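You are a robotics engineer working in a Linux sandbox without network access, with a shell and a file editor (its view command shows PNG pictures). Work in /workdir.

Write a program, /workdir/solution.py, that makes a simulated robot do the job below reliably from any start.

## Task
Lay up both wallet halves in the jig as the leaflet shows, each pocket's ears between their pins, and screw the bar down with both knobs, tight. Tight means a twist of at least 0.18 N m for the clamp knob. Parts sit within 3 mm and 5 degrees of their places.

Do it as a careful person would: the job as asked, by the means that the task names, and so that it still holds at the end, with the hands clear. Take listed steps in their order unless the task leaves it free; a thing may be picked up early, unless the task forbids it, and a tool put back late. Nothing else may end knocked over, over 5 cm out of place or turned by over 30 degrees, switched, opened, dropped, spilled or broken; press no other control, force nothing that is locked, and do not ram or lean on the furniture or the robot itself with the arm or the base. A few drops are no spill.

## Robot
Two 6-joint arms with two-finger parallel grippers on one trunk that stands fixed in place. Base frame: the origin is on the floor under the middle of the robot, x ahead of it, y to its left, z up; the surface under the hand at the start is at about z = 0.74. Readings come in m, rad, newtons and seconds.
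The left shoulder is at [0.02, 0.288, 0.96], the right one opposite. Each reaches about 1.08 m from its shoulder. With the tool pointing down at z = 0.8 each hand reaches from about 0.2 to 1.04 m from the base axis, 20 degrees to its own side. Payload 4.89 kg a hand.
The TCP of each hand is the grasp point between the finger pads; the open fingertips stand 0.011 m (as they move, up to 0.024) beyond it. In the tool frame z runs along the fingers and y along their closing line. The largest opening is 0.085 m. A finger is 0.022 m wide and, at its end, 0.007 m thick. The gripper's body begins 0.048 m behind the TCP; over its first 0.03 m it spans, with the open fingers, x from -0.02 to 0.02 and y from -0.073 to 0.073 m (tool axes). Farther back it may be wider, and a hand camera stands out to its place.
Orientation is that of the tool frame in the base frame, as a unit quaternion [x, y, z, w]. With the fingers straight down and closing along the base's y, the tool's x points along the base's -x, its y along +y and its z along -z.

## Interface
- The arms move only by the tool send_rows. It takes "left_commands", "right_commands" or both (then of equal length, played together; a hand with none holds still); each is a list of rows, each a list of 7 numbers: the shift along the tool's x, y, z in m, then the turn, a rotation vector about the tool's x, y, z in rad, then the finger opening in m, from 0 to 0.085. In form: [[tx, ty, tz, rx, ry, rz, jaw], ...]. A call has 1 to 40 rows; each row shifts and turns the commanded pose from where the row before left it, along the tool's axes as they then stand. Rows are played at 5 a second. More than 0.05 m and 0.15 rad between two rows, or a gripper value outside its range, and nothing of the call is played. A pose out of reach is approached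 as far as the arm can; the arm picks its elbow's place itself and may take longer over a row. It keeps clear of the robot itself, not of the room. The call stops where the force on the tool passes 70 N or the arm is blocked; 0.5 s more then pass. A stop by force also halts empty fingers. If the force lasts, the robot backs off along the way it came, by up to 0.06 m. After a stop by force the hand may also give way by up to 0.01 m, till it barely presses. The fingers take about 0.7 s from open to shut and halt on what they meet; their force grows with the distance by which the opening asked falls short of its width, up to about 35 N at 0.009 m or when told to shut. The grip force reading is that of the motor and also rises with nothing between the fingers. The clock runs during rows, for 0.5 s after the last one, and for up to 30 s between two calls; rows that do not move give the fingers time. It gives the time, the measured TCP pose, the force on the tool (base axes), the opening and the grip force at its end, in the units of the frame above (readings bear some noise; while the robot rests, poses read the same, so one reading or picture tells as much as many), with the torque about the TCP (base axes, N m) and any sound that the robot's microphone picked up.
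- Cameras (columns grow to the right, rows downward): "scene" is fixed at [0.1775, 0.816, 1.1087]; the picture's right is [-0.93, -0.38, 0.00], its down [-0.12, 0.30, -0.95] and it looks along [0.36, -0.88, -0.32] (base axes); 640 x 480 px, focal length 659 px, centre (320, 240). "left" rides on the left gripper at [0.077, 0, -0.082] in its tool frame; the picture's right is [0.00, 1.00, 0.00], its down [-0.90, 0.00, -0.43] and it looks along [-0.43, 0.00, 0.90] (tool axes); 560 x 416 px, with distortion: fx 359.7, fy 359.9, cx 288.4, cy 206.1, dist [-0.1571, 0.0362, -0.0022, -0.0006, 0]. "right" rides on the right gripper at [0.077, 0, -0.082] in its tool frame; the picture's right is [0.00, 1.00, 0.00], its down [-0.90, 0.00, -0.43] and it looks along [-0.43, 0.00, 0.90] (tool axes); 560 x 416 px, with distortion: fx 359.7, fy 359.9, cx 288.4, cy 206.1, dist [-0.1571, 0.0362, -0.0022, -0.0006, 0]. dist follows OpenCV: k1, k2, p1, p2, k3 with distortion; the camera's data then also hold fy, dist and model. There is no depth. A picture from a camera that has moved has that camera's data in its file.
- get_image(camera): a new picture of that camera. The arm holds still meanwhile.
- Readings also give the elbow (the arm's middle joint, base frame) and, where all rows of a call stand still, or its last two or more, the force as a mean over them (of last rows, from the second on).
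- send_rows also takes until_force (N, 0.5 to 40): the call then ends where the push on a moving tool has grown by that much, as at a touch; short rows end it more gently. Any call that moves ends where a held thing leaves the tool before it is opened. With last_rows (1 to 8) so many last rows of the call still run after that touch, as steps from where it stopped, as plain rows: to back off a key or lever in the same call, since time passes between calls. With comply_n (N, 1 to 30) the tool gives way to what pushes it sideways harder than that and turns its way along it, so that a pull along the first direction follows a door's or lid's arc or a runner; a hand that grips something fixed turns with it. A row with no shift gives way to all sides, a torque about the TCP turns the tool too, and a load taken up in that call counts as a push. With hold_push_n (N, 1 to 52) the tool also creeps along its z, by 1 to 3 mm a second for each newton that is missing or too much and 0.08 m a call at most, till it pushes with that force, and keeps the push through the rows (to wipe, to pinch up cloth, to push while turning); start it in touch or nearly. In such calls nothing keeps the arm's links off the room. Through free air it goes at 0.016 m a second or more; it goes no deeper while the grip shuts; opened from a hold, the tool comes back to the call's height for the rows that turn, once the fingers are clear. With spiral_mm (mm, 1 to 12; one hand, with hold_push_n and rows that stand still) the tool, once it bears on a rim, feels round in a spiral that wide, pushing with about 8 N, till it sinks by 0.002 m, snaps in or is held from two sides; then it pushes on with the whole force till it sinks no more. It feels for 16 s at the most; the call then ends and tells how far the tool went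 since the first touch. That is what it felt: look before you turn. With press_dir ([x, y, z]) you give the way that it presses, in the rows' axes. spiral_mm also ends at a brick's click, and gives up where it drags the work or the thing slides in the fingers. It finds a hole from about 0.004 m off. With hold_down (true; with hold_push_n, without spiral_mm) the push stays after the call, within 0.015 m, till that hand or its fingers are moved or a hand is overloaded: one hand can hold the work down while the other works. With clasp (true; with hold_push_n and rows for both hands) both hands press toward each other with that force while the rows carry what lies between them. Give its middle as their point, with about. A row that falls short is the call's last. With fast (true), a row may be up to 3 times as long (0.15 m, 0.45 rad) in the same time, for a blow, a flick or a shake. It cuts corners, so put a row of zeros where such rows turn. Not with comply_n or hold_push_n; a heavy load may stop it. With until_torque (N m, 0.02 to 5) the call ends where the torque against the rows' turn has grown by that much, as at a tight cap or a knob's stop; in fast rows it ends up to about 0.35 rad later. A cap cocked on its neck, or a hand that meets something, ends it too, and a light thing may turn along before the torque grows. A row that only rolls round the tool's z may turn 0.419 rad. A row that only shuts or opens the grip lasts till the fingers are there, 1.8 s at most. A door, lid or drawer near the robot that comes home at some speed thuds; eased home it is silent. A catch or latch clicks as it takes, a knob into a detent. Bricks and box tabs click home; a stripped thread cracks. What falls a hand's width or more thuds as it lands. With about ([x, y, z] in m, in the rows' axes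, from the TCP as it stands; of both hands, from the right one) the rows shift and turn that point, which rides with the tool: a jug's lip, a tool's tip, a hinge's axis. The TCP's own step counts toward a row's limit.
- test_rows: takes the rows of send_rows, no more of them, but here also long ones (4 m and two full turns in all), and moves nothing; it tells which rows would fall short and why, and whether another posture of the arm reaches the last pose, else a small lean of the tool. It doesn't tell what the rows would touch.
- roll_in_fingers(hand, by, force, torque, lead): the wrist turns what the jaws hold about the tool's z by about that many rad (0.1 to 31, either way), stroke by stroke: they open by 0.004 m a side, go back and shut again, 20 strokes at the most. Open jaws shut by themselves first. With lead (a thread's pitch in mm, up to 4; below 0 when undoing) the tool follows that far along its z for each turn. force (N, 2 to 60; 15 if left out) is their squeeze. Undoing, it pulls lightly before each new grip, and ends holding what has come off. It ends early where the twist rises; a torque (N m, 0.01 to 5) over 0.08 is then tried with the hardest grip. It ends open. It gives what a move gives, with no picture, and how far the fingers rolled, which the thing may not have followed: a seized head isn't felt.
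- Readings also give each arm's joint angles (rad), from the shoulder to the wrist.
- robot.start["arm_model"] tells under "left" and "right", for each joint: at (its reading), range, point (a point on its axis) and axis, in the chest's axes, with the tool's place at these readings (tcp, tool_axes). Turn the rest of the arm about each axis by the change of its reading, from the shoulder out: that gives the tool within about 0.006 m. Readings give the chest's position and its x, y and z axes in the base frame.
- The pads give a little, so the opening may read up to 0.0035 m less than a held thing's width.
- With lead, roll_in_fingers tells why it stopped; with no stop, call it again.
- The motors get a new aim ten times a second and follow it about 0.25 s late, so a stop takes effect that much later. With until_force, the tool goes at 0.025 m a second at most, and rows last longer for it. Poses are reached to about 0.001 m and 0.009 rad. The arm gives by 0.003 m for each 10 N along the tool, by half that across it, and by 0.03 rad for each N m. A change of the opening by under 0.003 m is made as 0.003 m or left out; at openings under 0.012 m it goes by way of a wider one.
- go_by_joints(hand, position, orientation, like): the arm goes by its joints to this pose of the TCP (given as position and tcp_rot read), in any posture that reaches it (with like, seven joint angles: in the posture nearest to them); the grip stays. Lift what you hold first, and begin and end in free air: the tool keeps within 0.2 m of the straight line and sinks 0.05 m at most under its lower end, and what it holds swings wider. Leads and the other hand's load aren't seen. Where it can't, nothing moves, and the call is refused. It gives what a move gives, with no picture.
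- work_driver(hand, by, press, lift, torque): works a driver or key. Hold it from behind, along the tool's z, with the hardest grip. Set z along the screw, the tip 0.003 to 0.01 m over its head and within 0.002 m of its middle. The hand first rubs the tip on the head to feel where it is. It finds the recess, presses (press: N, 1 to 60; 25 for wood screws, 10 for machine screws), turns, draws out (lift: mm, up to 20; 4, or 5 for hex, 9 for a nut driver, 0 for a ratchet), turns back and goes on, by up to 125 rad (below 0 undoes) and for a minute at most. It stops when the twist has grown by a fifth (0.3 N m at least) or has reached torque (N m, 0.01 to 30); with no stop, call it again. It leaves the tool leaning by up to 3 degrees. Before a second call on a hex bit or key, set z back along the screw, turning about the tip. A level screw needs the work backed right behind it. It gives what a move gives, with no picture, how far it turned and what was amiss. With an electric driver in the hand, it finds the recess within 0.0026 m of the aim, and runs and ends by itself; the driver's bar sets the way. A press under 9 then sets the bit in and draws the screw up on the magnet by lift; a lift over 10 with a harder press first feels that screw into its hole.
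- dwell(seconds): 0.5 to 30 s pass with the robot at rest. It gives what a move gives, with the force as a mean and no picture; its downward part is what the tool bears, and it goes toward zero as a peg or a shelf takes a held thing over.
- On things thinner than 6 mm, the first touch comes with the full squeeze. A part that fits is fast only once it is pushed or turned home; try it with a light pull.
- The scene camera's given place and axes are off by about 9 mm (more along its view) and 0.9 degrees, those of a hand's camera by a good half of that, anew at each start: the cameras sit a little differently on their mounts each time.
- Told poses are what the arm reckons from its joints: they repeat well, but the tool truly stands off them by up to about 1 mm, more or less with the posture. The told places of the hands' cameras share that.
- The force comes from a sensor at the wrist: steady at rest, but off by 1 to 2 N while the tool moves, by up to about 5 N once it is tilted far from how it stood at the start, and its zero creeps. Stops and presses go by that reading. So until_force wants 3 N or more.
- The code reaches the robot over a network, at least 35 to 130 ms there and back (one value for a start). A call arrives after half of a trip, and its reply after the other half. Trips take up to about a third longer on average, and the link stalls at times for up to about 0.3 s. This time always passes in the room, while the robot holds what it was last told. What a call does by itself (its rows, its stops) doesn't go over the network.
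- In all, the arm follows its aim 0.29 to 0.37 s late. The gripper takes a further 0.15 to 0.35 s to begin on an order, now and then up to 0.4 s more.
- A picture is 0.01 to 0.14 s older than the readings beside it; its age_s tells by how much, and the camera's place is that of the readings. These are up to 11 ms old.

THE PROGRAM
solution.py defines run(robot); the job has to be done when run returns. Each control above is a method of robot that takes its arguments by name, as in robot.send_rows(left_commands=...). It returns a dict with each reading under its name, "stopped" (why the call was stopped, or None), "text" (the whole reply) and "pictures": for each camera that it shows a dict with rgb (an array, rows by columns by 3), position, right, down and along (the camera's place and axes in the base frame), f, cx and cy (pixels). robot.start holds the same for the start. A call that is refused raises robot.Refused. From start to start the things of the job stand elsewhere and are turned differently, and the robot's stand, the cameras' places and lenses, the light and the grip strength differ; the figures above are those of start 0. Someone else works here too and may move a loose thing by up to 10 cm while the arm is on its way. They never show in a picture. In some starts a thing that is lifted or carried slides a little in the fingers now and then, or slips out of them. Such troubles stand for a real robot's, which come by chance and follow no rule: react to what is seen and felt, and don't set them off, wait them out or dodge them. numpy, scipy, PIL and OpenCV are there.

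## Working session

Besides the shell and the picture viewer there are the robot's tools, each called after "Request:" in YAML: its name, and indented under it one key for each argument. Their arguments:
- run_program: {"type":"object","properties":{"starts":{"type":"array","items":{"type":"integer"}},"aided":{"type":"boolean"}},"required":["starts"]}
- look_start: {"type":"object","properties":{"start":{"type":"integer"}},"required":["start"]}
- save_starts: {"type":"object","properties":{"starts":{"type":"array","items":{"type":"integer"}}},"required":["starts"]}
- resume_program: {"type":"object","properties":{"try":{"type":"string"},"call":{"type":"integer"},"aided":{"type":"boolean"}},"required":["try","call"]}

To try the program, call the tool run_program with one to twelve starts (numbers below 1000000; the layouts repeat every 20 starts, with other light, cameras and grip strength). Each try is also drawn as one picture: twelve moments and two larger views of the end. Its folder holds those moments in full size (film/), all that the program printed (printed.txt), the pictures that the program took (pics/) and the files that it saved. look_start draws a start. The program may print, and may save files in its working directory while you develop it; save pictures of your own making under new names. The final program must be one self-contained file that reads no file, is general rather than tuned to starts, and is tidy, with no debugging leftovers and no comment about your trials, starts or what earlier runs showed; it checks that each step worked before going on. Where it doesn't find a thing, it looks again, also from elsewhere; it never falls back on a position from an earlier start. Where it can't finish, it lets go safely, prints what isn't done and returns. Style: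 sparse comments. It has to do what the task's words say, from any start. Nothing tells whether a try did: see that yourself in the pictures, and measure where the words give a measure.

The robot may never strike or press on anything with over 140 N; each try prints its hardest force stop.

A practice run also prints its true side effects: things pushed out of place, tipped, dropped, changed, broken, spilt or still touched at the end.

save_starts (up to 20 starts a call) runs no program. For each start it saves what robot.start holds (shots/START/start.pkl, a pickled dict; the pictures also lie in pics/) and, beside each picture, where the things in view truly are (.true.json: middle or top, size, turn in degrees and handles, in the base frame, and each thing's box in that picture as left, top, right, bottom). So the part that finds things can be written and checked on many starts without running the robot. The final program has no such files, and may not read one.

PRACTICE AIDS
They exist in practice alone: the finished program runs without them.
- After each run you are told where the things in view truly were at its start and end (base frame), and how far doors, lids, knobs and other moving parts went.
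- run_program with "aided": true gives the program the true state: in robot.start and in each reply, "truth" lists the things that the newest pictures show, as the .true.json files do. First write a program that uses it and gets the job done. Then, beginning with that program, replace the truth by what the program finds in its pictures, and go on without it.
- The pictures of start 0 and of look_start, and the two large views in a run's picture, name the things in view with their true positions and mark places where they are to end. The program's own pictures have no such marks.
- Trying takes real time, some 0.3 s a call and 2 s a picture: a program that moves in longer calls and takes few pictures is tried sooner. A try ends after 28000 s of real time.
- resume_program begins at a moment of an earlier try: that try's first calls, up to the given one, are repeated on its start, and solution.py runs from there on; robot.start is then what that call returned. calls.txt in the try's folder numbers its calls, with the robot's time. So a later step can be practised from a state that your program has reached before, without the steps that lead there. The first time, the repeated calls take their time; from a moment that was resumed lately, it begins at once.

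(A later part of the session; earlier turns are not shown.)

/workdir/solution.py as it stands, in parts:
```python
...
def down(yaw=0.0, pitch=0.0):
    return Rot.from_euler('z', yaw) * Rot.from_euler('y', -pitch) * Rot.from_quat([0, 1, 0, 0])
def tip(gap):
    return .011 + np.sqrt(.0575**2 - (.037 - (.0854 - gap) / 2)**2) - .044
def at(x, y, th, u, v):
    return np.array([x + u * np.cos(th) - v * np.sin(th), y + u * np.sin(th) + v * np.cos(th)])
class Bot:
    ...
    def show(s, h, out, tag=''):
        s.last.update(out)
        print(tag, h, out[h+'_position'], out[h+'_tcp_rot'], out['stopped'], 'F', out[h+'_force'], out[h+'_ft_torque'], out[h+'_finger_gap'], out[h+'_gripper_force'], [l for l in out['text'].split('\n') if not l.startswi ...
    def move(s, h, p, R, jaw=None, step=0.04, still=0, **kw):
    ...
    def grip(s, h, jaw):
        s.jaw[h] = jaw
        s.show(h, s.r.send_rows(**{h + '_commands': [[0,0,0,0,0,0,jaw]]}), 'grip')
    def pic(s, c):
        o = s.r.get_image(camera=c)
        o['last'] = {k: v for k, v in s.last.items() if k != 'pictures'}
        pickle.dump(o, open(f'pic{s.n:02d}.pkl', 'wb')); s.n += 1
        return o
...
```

View /workdir/dev/m.png

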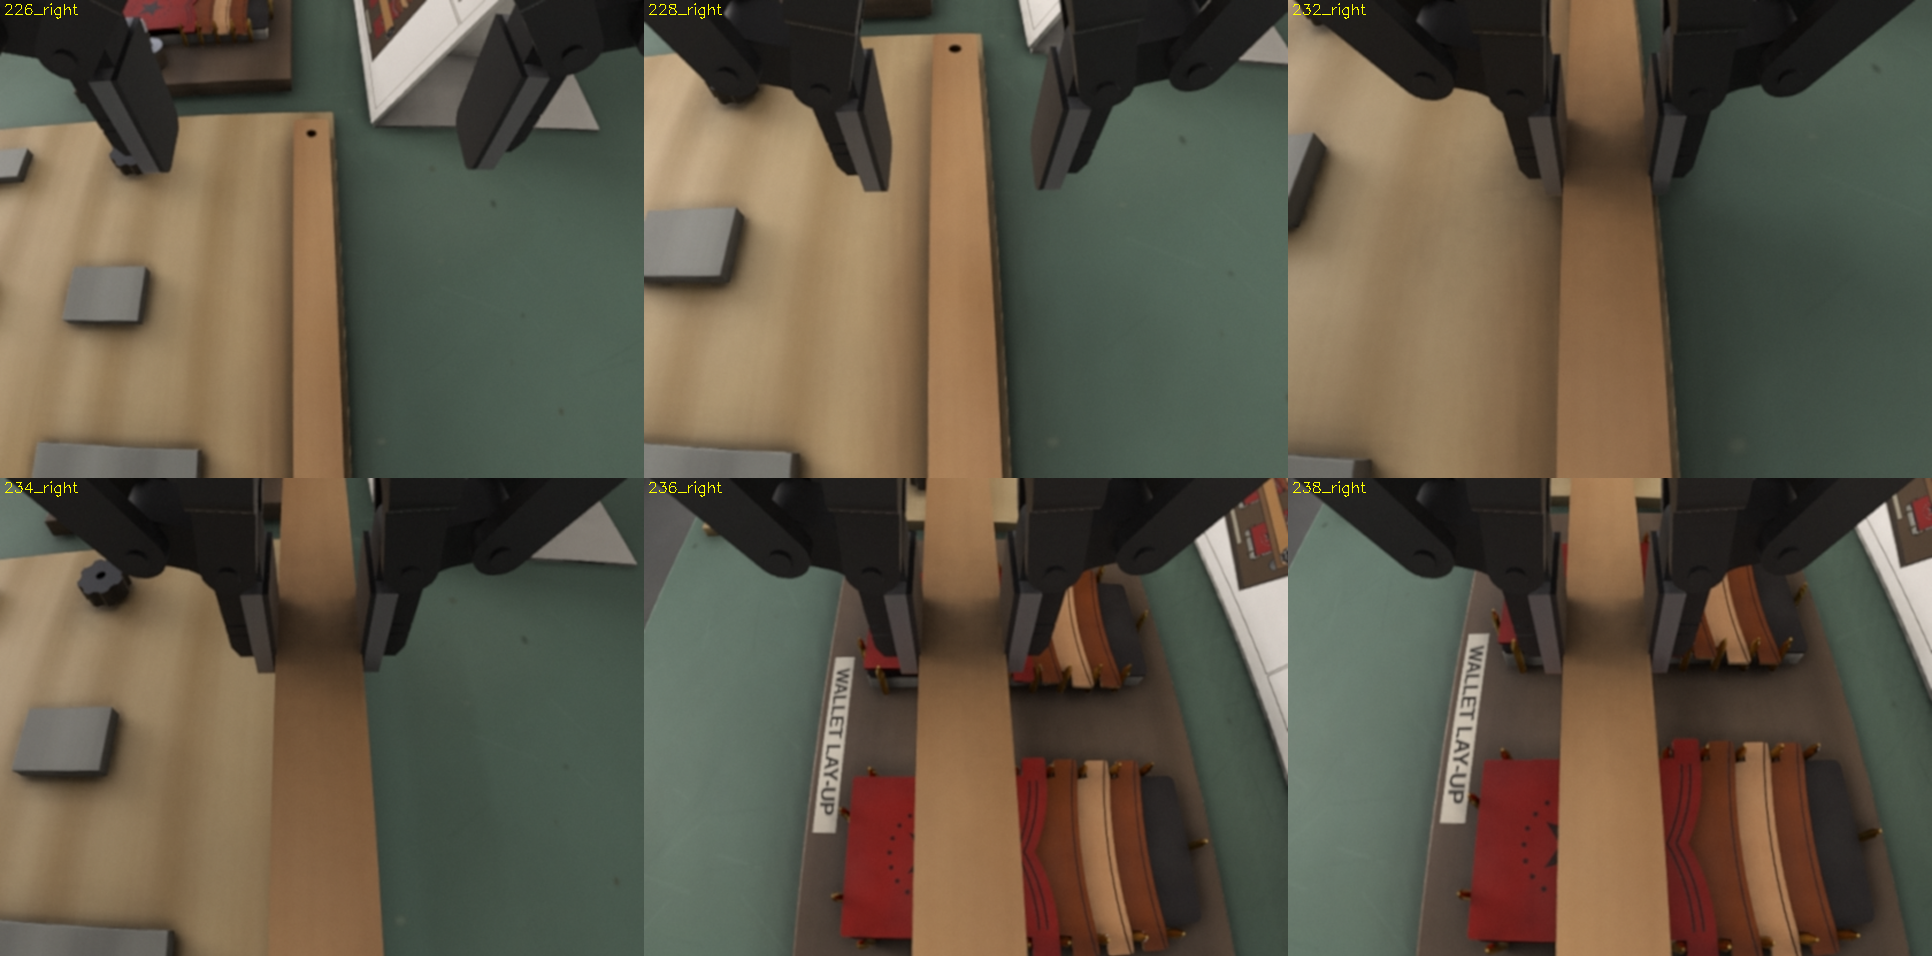

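```bash
cd /workdir; cat dev/bot.txt > solution.py; cat >> solution.py <<'E'
def run(robot):
    b = Bot(robot) if 'left_position' in robot.start else None
    h = 'right'; b.jaw[h] = .014
    zg = .752 + tip(.024); R = down(np.pi / 2); q = at(.625, .02, 0, -.0225, 0)
    b.cmd[h] = (np.array([*q, zg - .749 + .775 + .028]), R)
    zp = zg - .749 + .775
    for dz in (.026, .025, .024, .023, .022, .021, .02, .018, .015, .01, .005, .002, .001, 0, -.001):
        o = b.move(h, [*q, zp + dz], R, step=.002, still=3)
        if o[h + '_force'][2] > 20: return
    b.grip(h, .04)
    b.move(h, [*q, .9], R); o = b.pic(h)
    print([t for t in o['truth'] if t['name'] == 'clamp bar'])
    g = (.603, -.186); R = down(np.radians(-1)); zg = .753 + tip(.028)
    b.move(h, [*g, .85], R, jaw=.05); b.pic(h)
    b.move(h, [*g, zg], R, step=.02); b.pic(h)
    b.grip(h, .02); b.pic(h)
    b.move(h, [*g, .86], R, step=.02); b.pic(h)
    q = at(.625, .02, 0, -.0225, -.11); R = down(0); zp = zg - .749 + .8
    b.move(h, [*q, .86], R); b.pic(h)
    b.move(h, [*q, zp + .005], R, step=.01, still=2); b.pic(h)
    for dz in (.002, .001, 0, -.001, -.002, -.003, -.004, -.005):
        o = b.move(h, [*q, zp + dz], R, step=.002, still=3)
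        if o[h + '_force'][2] > 5: break
    o = b.pic(h)
    print([t for t in o['truth'] if t['name'] == 'clamp knob'])
E
```

```text
(no output)
```

Request:
resume_program:
  try: "006_start12"
  call: 204
  aided: true

```text
start 12: the program ran to its end; ended at 296 s after 39 calls; force stops 0; side effects: wl nut2 is still touched; picture: runs/007_start12/film.png
truly, at the start (base frame, m): wallet jig middle [0.625, 0.02, 0.77], turned -90.0 degrees; black lining middle [0.614, 0.43, 0.759], turned -93.0 degrees; tan skived pocket middle [0.475, 0.335, 0.759], turned -93.0 degrees; natural skived pocket middle [0.47, 0.233, 0.759], turned -93.0 degrees; tan skived pocket middle [0.481, 0.436, 0.759], turned -93.0 degrees; red tooled pocket middle [0.589, 0.329, 0.759], turned -93.0 degrees; black lining middle [0.621, -0.39, 0.759], turned -91.0 degrees; tan skived pocket middle [0.487, -0.388, 0.759], turned -91.0 degrees; natural skived pocket middle [0.489, -0.184, 0.759], turned -91.0 degrees; tan skived pocket middle [0.488, -0.286, 0.759], turned -91.0 degrees; red tooled pocket middle [0.602, -0.288, 0.759], turned -91.0 degrees; clamp bar middle [0.728, -0.289, 0.757], turned -91.0 degrees; clamp knob middle [0.584, 0.227, 0.757], turned -93.0 degrees; clamp knob middle [0.603, -0.186, 0.757], turned -91.0 degrees; parts board middle [0.577, 0.33, 0.749], turned -93.0 degrees; parts board middle [0.59, -0.287, 0.749], turned -91.0 degrees
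truly, at the end (base frame, m): wallet jig middle [0.625, 0.02, 0.77], turned -90.0 degrees; black lining middle [0.627, 0.075, 0.768], turned -90.0 degrees; tan skived pocket middle [0.636, 0.076, 0.769], turned -90.0 degrees; natural skived pocket middle [0.622, 0.075, 0.771], turned -90.0 degrees; tan skived pocket middle [0.608, 0.076, 0.773], turned -90.0 degrees; red tooled pocket middle [0.598, 0.076, 0.774], turned -90.0 degrees; black lining middle [0.627, -0.036, 0.768], turned -90.0 degrees; tan skived pocket middle [0.608, -0.037, 0.772], turned -89.0 degrees; natural skived pocket middle [0.622, -0.037, 0.771], turned -90.0 degrees; tan skived pocket middle [0.636, -0.037, 0.77], turned -90.0 degrees; red tooled pocket middle [0.598, -0.036, 0.774], turned -90.0 degrees; clamp bar middle [0.604, 0.02, 0.784], turned -90.0 degrees; clamp knob middle [0.584, 0.227, 0.757], turned -93.0 degrees; clamp knob middle [0.603, -0.09, 0.805], turned -90.0 degrees; parts board middle [0.59, -0.287, 0.749], turned -91.0 degrees; parts board middle [0.577, 0.33, 0.749], turned -93.0 degrees
.6, 2.2] [0.21, 0.02, 0.09] 0.024 26.6 []
right to [0.6025 0.02   0.8012] err [0.4 0.7 1.8] [ 3. -6.  1.] [-0.3, 0.0, 5.5] [-0.19, 0.05, 0.06] 0.024 26.5 []
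grip right [0.6028, 0.0206, 0.803] [-0.707, 0.708, 0.001, 0.003] None F [0.1, -0.3, 0.0] [0.05, 0.01, 0.01] 0.04 0.1 []
right to [0.6025 0.02   0.9   ] err [0.7 0.8 0.2] [ 3. -6.  1.] [-0.1, -0.5, -0.1] [0.11, -0.02, -0.02] 0.04 0.1 []
[{'name': 'clamp bar', 'centre': [0.604, 0.021, 0.784], 'size': [0.246, 0.024, 0.016], 'yaw': -90.0, 'tilt': 0, 'foot_top_z': [0.775, 0.792]}]
right to [ 0.603 -0.186  0.85 ] err [ 0.   0.5 -0.5] [-6. -2. -1.] [-0.2, -0.3, -0.1] [0.05, -0.02, -0.01] 0.05 0.1 []
right to [ 0.603  -0.186   0.7769] err [ 0.1  0.7 -0.5] [-4.  0. -3.] [0.3, -0.6, 0.7] [0.12, 0.04, -0.01] 0.05 0.1 []
grip right [0.6031, -0.1854, 0.7763] [0.007, 1.0, 0.002, 0.0] None F [0.2, -0.7, 0.7] [0.12, 0.02, -0.01] 0.0288 28.4 []
right to [ 0.603 -0.186  0.86 ] err [-0.5  0.4 -0.6] [-4.  0. -3.] [-0.3, -0.1, -0.9] [0.02, -0.03, -0.04] 0.0288 28.3 []
right to [ 0.6025 -0.09    0.86  ] err [ 0.4  0.  -0.6] [4. 2. 0.] [0.0, -0.4, 0.0] [0.08, -0.04, -0.02] 0.0288 28.7 []
right to [ 0.6025 -0.09    0.8329] err [ 0.3  0.5 -0.4] [2. 2. 0.] [-0.3, 0.1, 0.4] [0.0, -0.06, -0.04] 0.0288 28.1 []
right to [ 0.6025 -0.09    0.8299] err [ 0.3  0.4 -0.4] [2. 2. 0.] [-0.1, 0.1, 0.2] [0.0, -0.02, -0.02] 0.0288 28.3 []
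right to [ 0.6025 -0.09    0.8289] err [ 0.1  0.5 -0.6] [2. 2. 0.] [0.0, -0.3, -0.1] [0.05, 0.01, -0.02] 0.0288 28.4 []
right to [ 0.6025 -0.09    0.8279] err [ 0.1  0.2 -0.6] [2. 2. 0.] [-0.3, 0.2, -0.2] [-0.02, -0.03, -0.02] 0.0288 28.9 []
right to [ 0.6025 -0.09    0.8269] err [ 0.3  0.5 -0.6] [2. 0. 0.] [0.1, 0.5, -0.2] [0.05, 0.01, -0.01] 0.0288 28.0 []
right to [ 0.6025 -0.09    0.8259] err [ 0.3  0.5 -1.1] [0. 2. 0.] [-0.1, 0.7, -1.0] [0.08, -0.03, -0.03] 0.0288 28.3 []
right to [ 0.6025 -0.09    0.8249] err [ 0.3  0.5 -0.1] [0. 2. 0.] [-0.7, 0.0, 0.1] [0.06, -0.07, -0.03] 0.0288 27.7 []
right to [ 0.6025 -0.09    0.8239] err [0.3 0.5 0.9] [0. 2. 0.] [-0.8, -0.3, 2.9] [0.09, -0.03, -0.02] 0.0288 28.5 []
right to [ 0.6025 -0.09    0.8229] err [0.3 0.5 1.9] [0. 2. 0.] [-1.5, -0.7, 4.9] [0.08, -0.03, -0.02] 0.0288 28.6 []
[{'name': 'clamp knob', 'centre': [0.584, 0.227, 0.757], 'size': [0.029, 0.029, 0.016], 'yaw': -93.0, 'tilt': 0, 'foot_top_z': [0.749, 0.765]}, {'name': 'clamp knob', 'centre': [0.603, -0.09, 0.805], 'size': [0.029, 0.029, 0.016], 'yaw': -90.0, 'tilt': 0, 'foot_top_z': [0.797, 0.813]}]
```

```bash
cd /workdir; ls runs; cat $(ls -d runs/* | tail -1)/printed.txt; tail -3 $(ls -d runs/* | tail -1)/calls.txt
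```

```text
002_start1
003_start1
004_start12
005_start12
006_start12
007_start12
right to [0.6025 0.02   0.8282] err [0.4 0.8 0.2] [ 1. -4.  1.] [0.5, -0.4, 0.4] [0.07, 0.07, 0.0] 0.024 26.6 []
right to [0.6025 0.02   0.8272] err [0.4 0.6 0.1] [ 1. -4.  1.] [0.2, -0.6, -0.3] [0.09, 0.03, -0.01] 0.024 27.0 []
right to [0.6025 0.02   0.8262] err [ 0.5  0.7 -0.1] [ 1. -4.  1.] [0.5, -0.7, -0.4] [0.1, 0.07, -0.01] 0.024 25.6 []
right to [0.6025 0.02   0.8252] err [0.5 0.7 0.2] [ 1. -4.  1.] [0.1, 0.0, -0.7] [0.0, 0.02, -0.03] 0.024 26.5 []
right to [0.6025 0.02   0.8242] err [0.3 0.8 0. ] [ 1. -4.  1.] [-0.1, -0.1, -0.4] [0.04, -0.03, -0.03] 0.024 27.0 []
right to [0.6025 0.02   0.8232] err [0.3 0.9 0.2] [ 1. -4.  1.] [-0.3, -0.5, -0.8] [0.09, -0.05, -0.02] 0.024 26.9 []
right to [0.6025 0.02   0.8222] err [0.4 0.8 0.2] [ 1. -4.  1.] [-0.3, -0.3, 0.2] [0.06, -0.04, -0.02] 0.024 26.6 []
right to [0.6025 0.02   0.8202] err [0.6 0.8 0.2] [ 1. -4.  1.] [0.2, -0.4, 0.2] [0.07, 0.01, -0.02] 0.024 26.7 []
right to [0.6025 0.02   0.8172] err [0.5 0.8 0.2] [ 1. -4.  1.] [-0.3, 0.0, -0.1] [0.0, -0.04, -0.03] 0.024 26.4 []
right to [0.6025 0.02   0.8122] err [0.5 0.8 0. ] [ 1. -4.  1.] [0.2, -0.4, 0.0] [0.08, 0.02, -0.02] 0.024 25.9 []
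right to [0.6025 0.02   0.8072] err [ 0.7  0.9 -0.2] [ 1. -4.  1.] [0.5, -0.5, -0.2] [0.08, 0.07, -0.02] 0.024 26.4 []
right to [0.6025 0.02   0.8042] err [ 0.3  0.8 -0.3] [ 1. -4.  1.] [-0.2, -0.2, 0.2] [0.02, -0.04, 0.01] 0.024 26.8 []
right to [0.6025 0.02   0.8032] err [ 0.5  0.6 -0.1] [ 1. -4.  1.] [0.1, -0.2, -0.1] [0.05, 0.0, 0.01] 0.024 26.5 []
right to [0.6025 0.02   0.8022] err [0.4 0.7 0.8] [ 3. -6.  1.] [0.2, 0.6, 2.2] [0.21, 0.02, 0.09] 0.024 26.6 []
right to [0.6025 0.02   0.8012] err [0.4 0.7 1.8] [ 3. -6.  1.] [-0.3, 0.0, 5.5] [-0.19, 0.05, 0.06] 0.024 26.5 []
grip right [0.6028, 0.0206, 0.803] [-0.707, 0.708, 0.001, 0.003] None F [0.1, -0.3, 0.0] [0.05, 0.01, 0.01] 0.04 0.1 []
right to [0.6025 0.02   0.9   ] err [0.7 0.8 0.2] [ 3. -6.  1.] [-0.1, -0.5, -0.1] [0.11, -0.02, -0.02] 0.04 0.1 []
[{'name': 'clamp bar', 'centre': [0.604, 0.021, 0.784], 'size': [0.246, 0.024, 0.016], 'yaw': -90.0, 'tilt': 0, 'foot_top_z': [0.775, 0.792]}]
right to [ 0.603 -0.186  0.85 ] err [ 0.   0.5 -0.5] [-6. -2. -1.] [-0.2, -0.3, -0.1] [0.05, -0.02, -0.01] 0.05 0.1 []
right to [ 0.603  -0.186   0.7769] err [ 0.1  0.7 -0.5] [-4.  0. -3.] [0.3, -0.6, 0.7] [0.12, 0.04, -0.01] 0.05 0.1 []
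grip right [0.6031, -0.1854, 0.7763] [0.007, 1.0, 0.002, 0.0] None F [0.2, -0.7, 0.7] [0.12, 0.02, -0.01] 0.0288 28.4 []
right to [ 0.603 -0.186  0.86 ] err [-0.5  0.4 -0.6] [-4.  0. -3.] [-0.3, -0.1, -0.9] [0.02, -0.03, -0.04] 0.0288 28.3 []
right to [ 0.6025 -0.09    0.86  ] err [ 0.4  0.  -0.6] [4. 2. 0.] [0.0, -0.4, 0.0] [0.08, -0.04, -0.02] 0.0288 28.7 []
right to [ 0.6025 -0.09    0.8329] err [ 0.3  0.5 -0.4] [2. 2. 0.] [-0.3, 0.1, 0.4] [0.0, -0.06, -0.04] 0.0288 28.1 []
right to [ 0.6025 -0.09    0.8299] err [ 0.3  0.4 -0.4] [2. 2. 0.] [-0.1, 0.1, 0.2] [0.0, -0.02, -0.02] 0.0288 28.3 []
right to [ 0.6025 -0.09    0.8289] err [ 0.1  0.5 -0.6] [2. 2. 0.] [0.0, -0.3, -0.1] [0.05, 0.01, -0.02] 0.0288 28.4 []
right to [ 0.6025 -0.09    0.8279] err [ 0.1  0.2 -0.6] [2. 2. 0.] [-0.3, 0.2, -0.2] [-0.02, -0.03, -0.02] 0.0288 28.9 []
right to [ 0.6025 -0.09    0.8269] err [ 0.3  0.5 -0.6] [2. 0. 0.] [0.1, 0.5, -0.2] [0.05, 0.01, -0.01] 0.0288 28.0 []
right to [ 0.6025 -0.09    0.8259] err [ 0.3  0.5 -1.1] [0. 2. 0.] [-0.1, 0.7, -1.0] [0.08, -0.03, -0.03] 0.0288 28.3 []
right to [ 0.6025 -0.09    0.8249] err [ 0.3  0.5 -0.1] [0. 2. 0.] [-0.7, 0.0, 0.1] [0.06, -0.07, -0.03] 0.0288 27.7 []
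right to [ 0.6025 -0.09    0.8239] err [0.3 0.5 0.9] [0. 2. 0.] [-0.8, -0.3, 2.9] [0.09, -0.03, -0.02] 0.0288 28.5 []
right to [ 0.6025 -0.09    0.8229] err [0.3 0.5 1.9] [0. 2. 0.] [-1.5, -0.7, 4.9] [0.08, -0.03, -0.02] 0.0288 28.6 []
[{'name': 'clamp knob', 'centre': [0.584, 0.227, 0.757], 'size': [0.029, 0.029, 0.016], 'yaw': -93.0, 'tilt': 0, 'foot_top_z': [0.749, 0.765]}, {'name': 'clamp knob', 'centre': [0.603, -0.09, 0.805], 'size': [0.029, 0.029, 0.016], 'yaw': -90.0, 'tilt': 0, 'foot_top_z': [0.797, 0.813]}]
241 294.5 s send_rows
242 296.1 s send_rows
243 296.2 s get_image
```

```bash
cd /workdir; cat dev/bot.txt > solution.py; cat >> solution.py <<'E'
def run(robot):
    b = Bot(robot)
    h = 'right'; b.jaw[h] = .02
    for i in range(4):
        o = robot.roll_in_fingers(hand=h, by=15, force=15, torque=.3, lead=1.0)
        b.show(h, o, 'roll'); print({k: v for k, v in o.items() if not k.startswith(('left', 'right', 'chest', 'text', 'truth', 'pictures'))})
        o = b.pic(h)
        print([t for t in o['truth'] if t['name'] == 'clamp knob'])
E
```

```text
(no output)
```

Request:
resume_program:
  try: "007_start12"
  call: 242
  aided: true

```text
start 12: the program ran to its end; ended at 479 s after 8 calls; force stops 0; side effects: none; picture: runs/008_start12/film.png
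truly, at the start (base frame, m): wallet jig middle [0.625, 0.02, 0.77], turned -90.0 degrees; black lining middle [0.614, 0.43, 0.759], turned -93.0 degrees; tan skived pocket middle [0.475, 0.335, 0.759], turned -93.0 degrees; natural skived pocket middle [0.47, 0.233, 0.759], turned -93.0 degrees; tan skived pocket middle [0.481, 0.436, 0.759], turned -93.0 degrees; red tooled pocket middle [0.589, 0.329, 0.759], turned -93.0 degrees; black lining middle [0.621, -0.39, 0.759], turned -91.0 degrees; tan skived pocket middle [0.487, -0.388, 0.759], turned -91.0 degrees; natural skived pocket middle [0.489, -0.184, 0.759], turned -91.0 degrees; tan skived pocket middle [0.488, -0.286, 0.759], turned -91.0 degrees; red tooled pocket middle [0.602, -0.288, 0.759], turned -91.0 degrees; clamp bar middle [0.728, -0.289, 0.757], turned -91.0 degrees; clamp knob middle [0.584, 0.227, 0.757], turned -93.0 degrees; clamp knob middle [0.603, -0.186, 0.757], turned -91.0 degrees; parts board middle [0.577, 0.33, 0.749], turned -93.0 degrees; parts board middle [0.59, -0.287, 0.749], turned -91.0 degrees
truly, at the end (base frame, m): wallet jig middle [0.625, 0.02, 0.77], turned -90.0 degrees; black lining middle [0.627, 0.076, 0.768], turned -90.0 degrees; tan skived pocket middle [0.636, 0.076, 0.769], turned -90.0 degrees; natural skived pocket middle [0.622, 0.075, 0.771], turned -90.0 degrees; tan skived pocket middle [0.608, 0.077, 0.773], turned -90.0 degrees; red tooled pocket middle [0.598, 0.076, 0.774], turned -90.0 degrees; black lining middle [0.627, -0.036, 0.768], turned -90.0 degrees; tan skived pocket middle [0.607, -0.037, 0.772], turned -89.0 degrees; natural skived pocket middle [0.621, -0.037, 0.771], turned -90.0 degrees; tan skived pocket middle [0.635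, -0.037, 0.769], turned -90.0 degrees; red tooled pocket middle [0.597, -0.036, 0.774], turned -90.0 degrees; clamp bar middle [0.603, 0.021, 0.783], turned -90.0 degrees; clamp knob middle [0.584, 0.227, 0.757], turned -93.0 degrees; clamp knob middle [0.602, -0.09, 0.799], turned -126.0 degrees; parts board middle [0.59, -0.287, 0.749], turned -91.0 degrees; parts board middle [0.577, 0.33, 0.749], turned -93.0 degrees
roll right [0.6021, -0.0893, 0.8235] [-0.352, 0.936, 0.006, 0.003] None F [-0.4, 0.1, 0.0] [-0.01, -0.04, 0.0] 0.044 0.0 ['fingers rolled: 14.992', 'strokes: 7']
{'stopped': None, 't': 360.5, 'fingers rolled': 14.992, 'strokes': 7}
[{'name': 'clamp knob', 'centre': [0.584, 0.227, 0.757], 'size': [0.029, 0.029, 0.016], 'yaw': -93.0, 'tilt': 0, 'foot_top_z': [0.749, 0.765]}, {'name': 'clamp knob', 'centre': [0.603, -0.09, 0.803], 'size': [0.029, 0.029, 0.016], 'yaw': 132.0, 'tilt': 0, 'foot_top_z': [0.795, 0.811]}]
roll right [0.6016, -0.0895, 0.822] [0.755, 0.655, 0.005, -0.002] None F [0.2, -0.1, 0.1] [0.03, 0.03, -0.02] 0.044 0.1 ['fingers rolled: 14.992', 'strokes: 6']
{'stopped': None, 't': 416.6, 'fingers rolled': 14.992, 'strokes': 6}
[{'name': 'clamp knob', 'centre': [0.584, 0.227, 0.757], 'size': [0.029, 0.029, 0.016], 'yaw': -93.0, 'tilt': 0, 'foot_top_z': [0.749, 0.765]}, {'name': 'clamp knob', 'centre': [0.602, -0.09, 0.801], 'size': [0.029, 0.029, 0.016], 'yaw': -7.0, 'tilt': 0, 'foot_top_z': [0.793, 0.809]}]
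roll right [0.6013, -0.0895, 0.8221] [-0.116, 0.993, 0.009, 0.006] the twist at the wrist rose to the torque asked for F [-0.2, -0.6, 0.2] [0.1, -0.02, -0.05] 0.0432 0.0 ['fingers rolled: 8.046', 'strokes: 5', 'stopped: the twist at the wrist rose to the torque asked for']
{'stopped': 'the twist at the wrist rose to the torque asked for', 't': 465.6, 'fingers rolled': 8.046, 'strokes': 5}
[{'name': 'clamp knob', 'centre': [0.584, 0.227, 0.757], 'size': [0.029, 0.029, 0.016], 'yaw': -93.0, 'tilt': 0, 'foot_top_z': [0.749, 0.765]}, {'name': 'clamp knob', 'centre': [0.602, -0.09, 0.799], 'size': [0.029, 0.029, 0.016], 'yaw': -122.0, 'tilt': 0, 'foot_top_z': [0.791, 0.807]}]
roll right [0.6014, -0.0894, 0.8222] [-0.084, 0.996, 0.007, 0.006] the twist at the wrist rose to the torque asked for F [0.1, -0.4, -0.4] [0.06, 0.03, -0.03] 0.0424 0.0 ['fingers rolled: 0.0', 'strokes: 2', 'stopped: the twist at the wrist rose to the torque asked for']
{'stopped': 'the twist at the wrist rose to the torque asked for', 't': 478.5, 'fingers rolled': 0.0, 'strokes': 2}
[{'name': 'clamp knob', 'centre': [0.584, 0.227, 0.757], 'size': [0.029, 0.029, 0.016], 'yaw': -93.0, 'tilt': 0, 'foot_top_z': [0.749, 0.765]}, {'name': 'clamp knob', 'centre': [0.602, -0.09, 0.799], 'size': [0.029, 0.029, 0.016], 'yaw': -126.0, 'tilt': 0, 'foot_top_z': [0.791, 0.807]}]
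```

```bash
cd /workdir; ls runs; cat $(ls -d runs/* | tail -1)/printed.txt; tail -9 $(ls -d runs/* | tail -1)/calls.txt
```

```text
002_start1
003_start1
004_start12
005_start12
006_start12
007_start12
008_start12
roll right [0.6021, -0.0893, 0.8235] [-0.352, 0.936, 0.006, 0.003] None F [-0.4, 0.1, 0.0] [-0.01, -0.04, 0.0] 0.044 0.0 ['fingers rolled: 14.992', 'strokes: 7']
{'stopped': None, 't': 360.5, 'fingers rolled': 14.992, 'strokes': 7}
[{'name': 'clamp knob', 'centre': [0.584, 0.227, 0.757], 'size': [0.029, 0.029, 0.016], 'yaw': -93.0, 'tilt': 0, 'foot_top_z': [0.749, 0.765]}, {'name': 'clamp knob', 'centre': [0.603, -0.09, 0.803], 'size': [0.029, 0.029, 0.016], 'yaw': 132.0, 'tilt': 0, 'foot_top_z': [0.795, 0.811]}]
roll right [0.6016, -0.0895, 0.822] [0.755, 0.655, 0.005, -0.002] None F [0.2, -0.1, 0.1] [0.03, 0.03, -0.02] 0.044 0.1 ['fingers rolled: 14.992', 'strokes: 6']
{'stopped': None, 't': 416.6, 'fingers rolled': 14.992, 'strokes': 6}
[{'name': 'clamp knob', 'centre': [0.584, 0.227, 0.757], 'size': [0.029, 0.029, 0.016], 'yaw': -93.0, 'tilt': 0, 'foot_top_z': [0.749, 0.765]}, {'name': 'clamp knob', 'centre': [0.602, -0.09, 0.801], 'size': [0.029, 0.029, 0.016], 'yaw': -7.0, 'tilt': 0, 'foot_top_z': [0.793, 0.809]}]
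roll right [0.6013, -0.0895, 0.8221] [-0.116, 0.993, 0.009, 0.006] the twist at the wrist rose to the torque asked for F [-0.2, -0.6, 0.2] [0.1, -0.02, -0.05] 0.0432 0.0 ['fingers rolled: 8.046', 'strokes: 5', 'stopped: the twist at the wrist rose to the torque asked for']
{'stopped': 'the twist at the wrist rose to the torque asked for', 't': 465.6, 'fingers rolled': 8.046, 'strokes': 5}
[{'name': 'clamp knob', 'centre': [0.584, 0.227, 0.757], 'size': [0.029, 0.029, 0.016], 'yaw': -93.0, 'tilt': 0, 'foot_top_z': [0.749, 0.765]}, {'name': 'clamp knob', 'centre': [0.602, -0.09, 0.799], 'size': [0.029, 0.029, 0.016], 'yaw': -122.0, 'tilt': 0, 'foot_top_z': [0.791, 0.807]}]
roll right [0.6014, -0.0894, 0.8222] [-0.084, 0.996, 0.007, 0.006] the twist at the wrist rose to the torque asked for F [0.1, -0.4, -0.4] [0.06, 0.03, -0.03] 0.0424 0.0 ['fingers rolled: 0.0', 'strokes: 2', 'stopped: the twist at the wrist rose to the torque asked for']
{'stopped': 'the twist at the wrist rose to the torque asked for', 't': 478.5, 'fingers rolled': 0.0, 'strokes': 2}
[{'name': 'clamp knob', 'centre': [0.584, 0.227, 0.757], 'size': [0.029, 0.029, 0.016], 'yaw': -93.0, 'tilt': 0, 'foot_top_z': [0.749, 0.765]}, {'name': 'clamp knob', 'centre': [0.602, -0.09, 0.799], 'size': [0.029, 0.029, 0.016], 'yaw': -126.0, 'tilt': 0, 'foot_top_z': [0.791, 0.807]}]
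242 296.1 s send_rows
243 360.5 s roll_in_fingers
244 360.5 s get_image
245 416.6 s roll_in_fingers
246 416.7 s get_image
247 465.6 s roll_in_fingers
248 465.7 s get_image
249 478.5 s roll_in_fingers
250 478.6 s get_image
```

```bash
cd /workdir; cat dev/bot.txt > solution.py; cat >> solution.py <<'E'
def run(robot):
    b = Bot(robot)
    h = 'right'
    b.show(h, robot.dwell(seconds=2), 'dwell')
    b.grip(h, 0.0)
    for i in range(30):
        o = robot.send_rows(right_commands=[[0,0,0,0,0,.04,0.]] + [[0,0,0,0,0,0,0.]]*4)
        b.show(h, o, 'turn')
        print('   ', [t['yaw'] for t in o['truth'] if t['name'] == 'clamp knob'])
        if 'crack' in o['text']: break
    print(o['text'])
    b.grip(h, .05); o = b.pic(h); print([t for t in o['truth'] if t['name'] in ('clamp knob', 'wallet jig')])
E
```

```text
(no output)
```

Request:
resume_program:
  try: "008_start12"
  call: 247
  aided: true

```text
start 12: the program ran to its end; ended at 527 s after 34 calls; force stops 0; side effects: none; picture: runs/009_start12/film.png
truly, at the start (base frame, m): wallet jig middle [0.625, 0.02, 0.77], turned -90.0 degrees; black lining middle [0.614, 0.43, 0.759], turned -93.0 degrees; tan skived pocket middle [0.475, 0.335, 0.759], turned -93.0 degrees; natural skived pocket middle [0.47, 0.233, 0.759], turned -93.0 degrees; tan skived pocket middle [0.481, 0.436, 0.759], turned -93.0 degrees; red tooled pocket middle [0.589, 0.329, 0.759], turned -93.0 degrees; black lining middle [0.621, -0.39, 0.759], turned -91.0 degrees; tan skived pocket middle [0.487, -0.388, 0.759], turned -91.0 degrees; natural skived pocket middle [0.489, -0.184, 0.759], turned -91.0 degrees; tan skived pocket middle [0.488, -0.286, 0.759], turned -91.0 degrees; red tooled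 pocket middle [0.602, -0.288, 0.759], turned -91.0 degrees; clamp bar middle [0.728, -0.289, 0.757], turned -91.0 degrees; clamp knob middle [0.584, 0.227, 0.757], turned -93.0 degrees; clamp knob middle [0.603, -0.186, 0.757], turned -91.0 degrees; parts board middle [0.577, 0.33, 0.749], turned -93.0 degrees; parts board middle [0.59, -0.287, 0.749], turned -91.0 degrees
truly, at the end (base frame, m): wallet jig middle [0.624, 0.021, 0.77], turned -91.0 degrees; black lining middle [0.627, 0.076, 0.768], turned -91.0 degrees; tan skived pocket middle [0.636, 0.076, 0.769], turned -91.0 degrees; natural skived pocket middle [0.622, 0.076, 0.771], turned -91.0 degrees; tan skived pocket middle [0.608, 0.077, 0.773], turned -91.0 degrees; red tooled pocket middle [0.598, 0.077, 0.774], turned -91.0 degrees; black lining middle [0.626, -0.035, 0.768], turned -90.0 degrees; tan skived pocket middle [0.606, -0.036, 0.772], turned -90.0 degrees; natural skived pocket middle [0.62, -0.036, 0.771], turned -90.0 degrees; tan skived pocket middle [0.634, -0.037, 0.769], turned -90.0 degrees; red tooled pocket middle [0.596, -0.035, 0.774], turned -91.0 degrees; clamp bar middle [0.603, 0.022, 0.783], turned -91.0 degrees; clamp knob middle [0.584, 0.227, 0.757], turned -93.0 degrees; clamp knob middle [0.601, -0.089, 0.799], turned -135.0 degrees; parts board middle [0.59, -0.287, 0.749], turned -91.0 degrees; parts board middle [0.577, 0.33, 0.749], turned -93.0 degrees
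0.2] [-0.11, 0.27, 0.12] 0.0288 29.4 []
    [-93.0, -134.0]
turn right [0.6011, -0.0905, 0.8223] [0.353, 0.935, 0.01, 0.0] None F [-2.7, -4.4, 0.0] [-0.08, 0.03, 0.14] 0.0288 28.4 []
    [-93.0, -134.0]
turn right [0.6012, -0.0904, 0.8223] [0.371, 0.929, 0.007, 0.0] None F [-2.2, -4.6, -0.5] [-0.1, 0.08, 0.19] 0.0288 28.8 []
    [-93.0, -134.0]
turn right [0.6013, -0.0906, 0.8224] [0.388, 0.921, 0.01, 0.0] None F [-3.7, -5.2, -0.7] [-0.02, -0.07, 0.2] 0.0288 28.8 []
    [-93.0, -135.0]
turn right [0.6007, -0.0902, 0.8224] [0.407, 0.913, 0.009, 0.0] None F [-1.1, -2.3, -0.3] [-0.25, 0.2, 0.08] 0.0288 29.0 []
    [-93.0, -135.0]
turn right [0.601, -0.0906, 0.8225] [0.427, 0.904, 0.01, -0.001] None F [-2.1, -2.4, 0.4] [-0.24, 0.22, 0.12] 0.0288 28.9 []
    [-93.0, -135.0]
turn right [0.601, -0.0904, 0.8226] [0.445, 0.896, 0.008, -0.001] None F [-3.0, -4.4, 0.5] [-0.07, 0.07, 0.14] 0.0288 28.7 []
    [-93.0, -135.0]
turn right [0.6012, -0.0903, 0.8226] [0.463, 0.886, 0.011, -0.001] None F [-2.4, -4.0, -0.1] [-0.13, 0.13, 0.02] 0.0284 29.1 []
    [-93.0, -135.0]
t: 524.0
left_position: [0.5007, 0.3999, 1.0012]
left_tcp_rot: [-0.001, 1.0, 0.002, -0.001]
left_force: [-0.1, 0.3, -1.3]
left_mean force: [-0.03, 0.19, -1.37]
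left_ft_torque: [-0.03, -0.03, 0.0]
left_finger_gap: 0.0852
left_gripper_force: 0.2
left_joint angles: [-0.262, -0.108, 0.0, 2.042, 1.934, 1.574, -0.26]
left_elbow: [0.017, 0.401, 1.383]
right_position: [0.6012, -0.0903, 0.8226]
right_tcp_rot: [0.463, 0.886, 0.011, -0.001]
right_force: [-2.4, -4.0, -0.1]
right_mean force: [-2.77, -4.58, -0.07]
right_ft_torque: [-0.13, 0.13, 0.02]
right_finger_gap: 0.0284
right_gripper_force: 29.1
right_joint angles: [0.328, 0.548, 0.0, 1.747, 2.307, 1.555, 1.292]
right_elbow: [0.267, -0.3418, 1.3229]
right joints allow a turn about the tool's z of: [1.745, -4.363]
chest position: [-0.0, -0.0001, 0.96]
chest axes: [[1.0, 0.0, 0.0], [0.0, 1.0, 0.0001], [0.0, -0.0001, 1.0]]
grip right [0.6017, -0.0898, 0.8221] [0.463, 0.886, 0.011, -0.001] None F [-0.8, -0.5, 0.3] [0.11, -0.11, -0.05] 0.0504 0.1 []
[{'name': 'wallet jig', 'centre': [0.624, 0.021, 0.77], 'size': [0.27, 0.18, 0.06], 'yaw': -91.0, 'tilt': 0, 'foot_top_z': [0.74, 0.8]}, {'name': 'clamp knob', 'centre': [0.584, 0.227, 0.757], 'size': [0.029, 0.029, 0.016], 'yaw': -93.0, 'tilt': 0, 'foot_top_z': [0.749, 0.765]}, {'name': 'clamp knob', 'centre': [0.601, -0.089, 0.799], 'size': [0.029, 0.029, 0.016], 'yaw': -135.0, 'tilt': 0, 'foot_top_z': [0.791, 0.807]}]
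```

```bash
cd /workdir; cat $(ls -d runs/* | tail -1)/printed.txt | head -50
```

```text
dwell right [0.6014, -0.0896, 0.8222] [-0.116, 0.993, 0.009, 0.006] None F [-0.1, -0.7, 0.1] [0.11, -0.01, -0.04] 0.0432 0.1 []
grip right [0.6014, -0.0896, 0.8223] [-0.116, 0.993, 0.009, 0.006] None F [-0.3, 0.3, 0.3] [-0.2, -0.14, 0.01] 0.028 28.8 []
turn right [0.6014, -0.0896, 0.8222] [-0.102, 0.995, 0.009, 0.006] None F [-0.2, -0.1, 0.0] [-0.13, -0.1, 0.14] 0.028 29.0 []
    [-93.0, -123.0]
turn right [0.6013, -0.0896, 0.8222] [-0.079, 0.997, 0.01, 0.006] None F [0.0, -1.4, 0.9] [-0.06, 0.06, 0.24] 0.0284 29.0 []
    [-93.0, -123.0]
turn right [0.6013, -0.0896, 0.8222] [-0.06, 0.998, 0.009, 0.006] None F [0.4, -0.7, -0.3] [-0.23, 0.01, 0.21] 0.0284 28.5 []
    [-93.0, -125.0]
turn right [0.6013, -0.0896, 0.8221] [-0.041, 0.999, 0.01, 0.006] None F [0.9, 0.7, -0.1] [-0.05, -0.1, 0.36] 0.0284 29.1 []
    [-93.0, -126.0]
turn right [0.6012, -0.0896, 0.8221] [-0.023, 1.0, 0.009, 0.006] None F [-0.4, -2.0, 0.9] [0.06, 0.07, 0.23] 0.0284 28.5 []
    [-93.0, -128.0]
turn right [0.6012, -0.0896, 0.822] [-0.002, 1.0, 0.01, 0.005] None F [-0.2, -0.1, 0.0] [0.29, -0.03, 0.14] 0.0288 28.4 []
    [-93.0, -129.0]
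turn right [0.6012, -0.0896, 0.822] [0.017, 1.0, 0.01, 0.005] None F [-0.3, -0.8, 0.7] [-0.18, 0.06, 0.23] 0.0288 29.0 []
    [-93.0, -129.0]
turn right [0.6012, -0.0895, 0.8219] [0.039, 0.999, 0.01, 0.005] None F [-0.7, 0.5, 0.3] [0.21, -0.05, 0.15] 0.0288 28.9 []
    [-93.0, -129.0]
turn right [0.6011, -0.0896, 0.8218] [0.061, 0.998, 0.011, 0.004] None F [1.5, 0.3, 0.0] [-0.2, 0.06, 0.2] 0.0288 29.0 []
    [-93.0, -130.0]
turn right [0.6011, -0.0895, 0.8218] [0.082, 0.997, 0.01, 0.004] None F [0.3, 0.7, 0.3] [-0.36, 0.03, 0.15] 0.0288 28.9 []
    [-93.0, -130.0]
turn right [0.6011, -0.0895, 0.8217] [0.101, 0.995, 0.011, 0.003] None F [-1.1, -0.4, 0.2] [0.26, -0.02, 0.05] 0.0288 29.0 []
    [-93.0, -130.0]
turn right [0.6009, -0.0895, 0.8218] [0.122, 0.993, 0.011, 0.003] None F [-0.3, 0.6, 0.0] [-0.26, 0.04, 0.09] 0.0288 28.6 []
    [-93.0, -131.0]
turn right [0.6011, -0.0895, 0.8218] [0.143, 0.99, 0.01, 0.004] None F [0.6, -0.8, 0.8] [-0.12, 0.07, 0.09] 0.0288 28.9 []
    [-93.0, -131.0]
turn right [0.6009, -0.0895, 0.8218] [0.16, 0.987, 0.011, 0.003] None F [1.0, 1.0, 0.0] [-0.1, -0.04, 0.18] 0.0288 28.7 []
    [-93.0, -131.0]
turn right [0.6007, -0.0894, 0.8218] [0.184, 0.983, 0.01, 0.003] None F [-1.3, -0.5, -0.3] [-0.01, 0.07, -0.11] 0.0284 29.0 []
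    [-93.0, -131.0]
turn right [0.6011, -0.0895, 0.8219] [0.2, 0.98, 0.01, 0.003] None F [-1.6, -0.8, -0.1] [0.24, -0.03, 0.02] 0.0284 28.3 []
    [-93.0, -131.0]
turn right [0.6011, -0.0895, 0.822] [0.219, 0.976, 0.011, 0.001] None F [-1.0, 0.1, -0.2] [0.12, -0.05, 0.08] 0.028 29.0 []
    [-93.0, -131.0]
turn right [0.6008, -0.0896, 0.822] [0.238, 0.971, 0.01, 0.001] None F [-0.2, 0.6, 0.1] [-0.23, 0.15, 0.15] 0.028 29.0 []
    [-93.0, -131.0]
turn right [0.6008, -0.0897, 0.822] [0.256, 0.967, 0.009, 0.0] None F [-0.7, -0.1, 0.4] [0.1, -0.2, 0.22] 0.0284 29.1 []
    [-93.0, -132.0]
turn right [0.6012, -0.09, 0.8222] [0.274, 0.962, 0.01, -0.002] None F [-4.7, -2.9, 0.2] [0.06, 0.08, 0.26] 0.0284 28.9 []
    [-93.0, -132.0]
turn right [0.6009, -0.0901, 0.8222] [0.295, 0.956, 0.01, 0.0] None F [-2.6, -1.1, -0.1] [0.19, -0.22, 0.15] 0.0288 28.7 []
    [-93.0, -133.0]
turn right [0.6013, -0.0903, 0.8222] [0.312, 0.95, 0.009, -0.001] None F [-3.2, -2.3, 0.0] [-0.14, 0.16, 0.18] 0.0288 28.7 []
    [-93.0, -133.0]
turn right [0.6009, -0.0905, 0.8223] [0.335, 0.942, 0.011, 0.003] None F [-1.6, -1.3, -0.2] [-0.11, 0.27, 0.12] 0.0288 29.4 []
    [-93.0, -134.0]
turn right [0.6011, -0.0905, 0.8223] [0.353, 0.935, 0.01, 0.0] None F [-2.7, -4.4, 0.0] [-0.08, 0.03, 0.14] 0.0288 28.4 []
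    [-93.0, -134.0]
```

```bash
cd /workdir; cat dev/bot.txt > solution.py; cat >> solution.py <<'E'
def run(robot):
    b = Bot(robot)
    h = 'right'
    o = robot.roll_in_fingers(hand=h, by=6.28, force=15, torque=.3, lead=1.0); b.show(h, o, 'roll')
    o = robot.send_rows(right_commands=[[0,0,0,0,0,-.39,.044]] * 2); b.show(h, o, 'back')
    o = b.pic(h); print([t for t in o['truth'] if t['name'] in ('clamp knob', 'wallet jig')])
    b.grip(h, 0.0)
    for i in range(26):
        o = robot.send_rows(right_commands=[[0,0,0,0,0,.2 if i < 5 else .07,0.]] + [[0,0,0,0,0,0,0.]]*2)
        T = [robot.send_rows(right_commands=[[0,0,0,0,0,0,0.]])['right_ft_torque'][2] for k in range(6)]
        q = o['right_tcp_rot']
        print(round(np.degrees(-2 * np.arctan2(q[0], q[1])), 1), [t['yaw'] for t in o['truth'] if t['name'] == 'clamp knob'], round(np.mean(T), 3), T, o['right_finger_gap'], o['right_mean force'])
    b.grip(h, .05); o = b.pic(h); print([t for t in o['truth'] if t['name'] in ('clamp knob', 'wallet jig')])
E
```

```text
(no output)
```

Request:
resume_program:
  try: "008_start12"
  call: 245
  aided: true

```text
start 12: the program crashed; ended at 577 s after 130 calls; force stops 0; side effects: wl nut2 is still touched; picture: runs/010_start12/film.png
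truly, at the start (base frame, m): wallet jig middle [0.625, 0.02, 0.77], turned -90.0 degrees; black lining middle [0.614, 0.43, 0.759], turned -93.0 degrees; tan skived pocket middle [0.475, 0.335, 0.759], turned -93.0 degrees; natural skived pocket middle [0.47, 0.233, 0.759], turned -93.0 degrees; tan skived pocket middle [0.481, 0.436, 0.759], turned -93.0 degrees; red tooled pocket middle [0.589, 0.329, 0.759], turned -93.0 degrees; black lining middle [0.621, -0.39, 0.759], turned -91.0 degrees; tan skived pocket middle [0.487, -0.388, 0.759], turned -91.0 degrees; natural skived pocket middle [0.489, -0.184, 0.759], turned -91.0 degrees; tan skived pocket middle [0.488, -0.286, 0.759], turned -91.0 degrees; red tooled pocket middle [0.602, -0.288, 0.759], turned -91.0 degrees; clamp bar middle [0.728, -0.289, 0.757], turned -91.0 degrees; clamp knob middle [0.584, 0.227, 0.757], turned -93.0 degrees; clamp knob middle [0.603, -0.186, 0.757], turned -91.0 degrees; parts board middle [0.577, 0.33, 0.749], turned -93.0 degrees; parts board middle [0.59, -0.287, 0.749], turned -91.0 degrees
truly, at the end (base frame, m): wallet jig middle [0.625, 0.019, 0.77], turned -90.0 degrees; black lining middle [0.627, 0.075, 0.768], turned -90.0 degrees; tan skived pocket middle [0.636, 0.075, 0.769], turned -90.0 degrees; natural skived pocket middle [0.622, 0.074, 0.771], turned -90.0 degrees; tan skived pocket middle [0.607, 0.076, 0.773], turned -90.0 degrees; red tooled pocket middle [0.598, 0.075, 0.774], turned -90.0 degrees; black lining middle [0.627, -0.037, 0.768], turned -90.0 degrees; tan skived pocket middle [0.607, -0.038, 0.772], turned -89.0 degrees; natural skived pocket middle [0.621, -0.038, 0.771], turned -89.0 degrees; tan skived pocket middle [0.635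, -0.038, 0.769], turned -90.0 degrees; red tooled pocket middle [0.597, -0.037, 0.774], turned -90.0 degrees; clamp bar middle [0.603, 0.02, 0.783], turned -90.0 degrees; clamp knob middle [0.584, 0.227, 0.757], turned -93.0 degrees; clamp knob middle [0.602, -0.091, 0.799], turned -110.0 degrees; parts board middle [0.59, -0.287, 0.749], turned -91.0 degrees; parts board middle [0.577, 0.33, 0.749], turned -93.0 degrees
 [0.602, -0.09, 0.8], 'size': [0.029, 0.029, 0.016], 'yaw': -6.0, 'tilt': 0, 'foot_top_z': [0.792, 0.808]}]
grip right [0.6012, -0.0893, 0.8221] [0.445, 0.896, 0.007, 0.005] None F [-3.0, -1.0, 0.4] [0.0, -0.13, -0.02] 0.028 27.9 []
-64.3 [-93.0, -18.0] 0.013 [-0.01, 0.01, 0.02, 0.02, 0.01, 0.03] 0.028 [-1.17, -0.98, 0.07]
-75.7 [-93.0, -29.0] -0.01 [-0.02, -0.01, 0.0, 0.0, -0.01, -0.02] 0.028 [0.55, 0.24, -0.14]
-87.0 [-93.0, -41.0] -0.005 [0.0, -0.02, 0.0, -0.02, 0.01, 0.0] 0.028 [0.28, 0.28, 0.27]
-98.8 [-93.0, -52.0] 0.0 [0.0, 0.0, -0.01, 0.01, -0.01, 0.01] 0.028 [0.18, 0.06, -0.31]
-110.0 [-93.0, -64.0] -0.005 [0.0, -0.01, -0.01, 0.01, -0.01, -0.01] 0.028 [-0.11, -0.33, 0.16]
-114.0 [-93.0, -68.0] -0.007 [-0.01, 0.0, -0.01, -0.01, 0.0, -0.01] 0.028 [0.42, 0.35, 0.21]
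-118.2 [-93.0, -72.0] -0.012 [-0.03, -0.01, 0.0, -0.01, -0.01, -0.01] 0.028 [-0.2, 0.05, 0.3]
-122.0 [-93.0, -76.0] 0.008 [0.01, 0.01, 0.01, 0.01, 0.01, 0.0] 0.028 [-0.51, 0.03, 0.04]
-126.1 [-93.0, -80.0] -0.023 [-0.03, -0.03, -0.03, -0.01, -0.02, -0.02] 0.028 [-0.11, 0.16, -0.49]
-130.1 [-93.0, -84.0] -0.007 [0.0, -0.01, 0.0, -0.01, -0.01, -0.01] 0.028 [-0.23, 0.18, 0.16]
-134.1 [-93.0, -88.0] 0.0 [0.0, 0.0, 0.0, 0.0, 0.0, 0.0] 0.028 [-0.33, 0.02, 0.25]
-137.9 [-93.0, -92.0] 0.015 [0.02, 0.02, 0.01, 0.02, 0.01, 0.01] 0.028 [-0.6, -0.19, 0.1]
-141.9 [-93.0, -96.0] 0.015 [0.02, 0.01, 0.02, 0.01, 0.01, 0.02] 0.028 [-0.11, 0.05, 0.12]
-146.0 [-93.0, -100.0] 0.015 [0.02, 0.01, 0.0, 0.02, 0.02, 0.02] 0.028 [0.26, -0.23, -0.51]
-149.7 [-93.0, -104.0] 0.028 [0.02, 0.04, 0.05, 0.06, 0.05, -0.05] 0.028 [-0.16, 0.35, 0.07]
-153.7 [-93.0, -108.0] 0.072 [0.19, 0.11, 0.03, 0.09, 0.02, -0.01] 0.028 [-0.26, 0.25, -0.14]
-155.9 [-93.0, -110.0] 0.027 [0.06, 0.02, 0.02, 0.02, -0.01, 0.05] 0.028 [-1.03, 2.41, 0.48]
Traceback (most recent call last):
  File "solution.py", line 52, in run
    print(round(np.degrees(-2 * np.arctan2(q[0], q[1])), 1), [t['yaw'] for t in o['truth'] if t['name'] == 'clamp knob'], round(np.mean(T), 3), T, o['right_finger_gap'], o['right_mean force'])
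                                                                                                                                                                          ~^^^^^^^^^^^^^^^^^^^^
KeyError: 'right_mean force'
```

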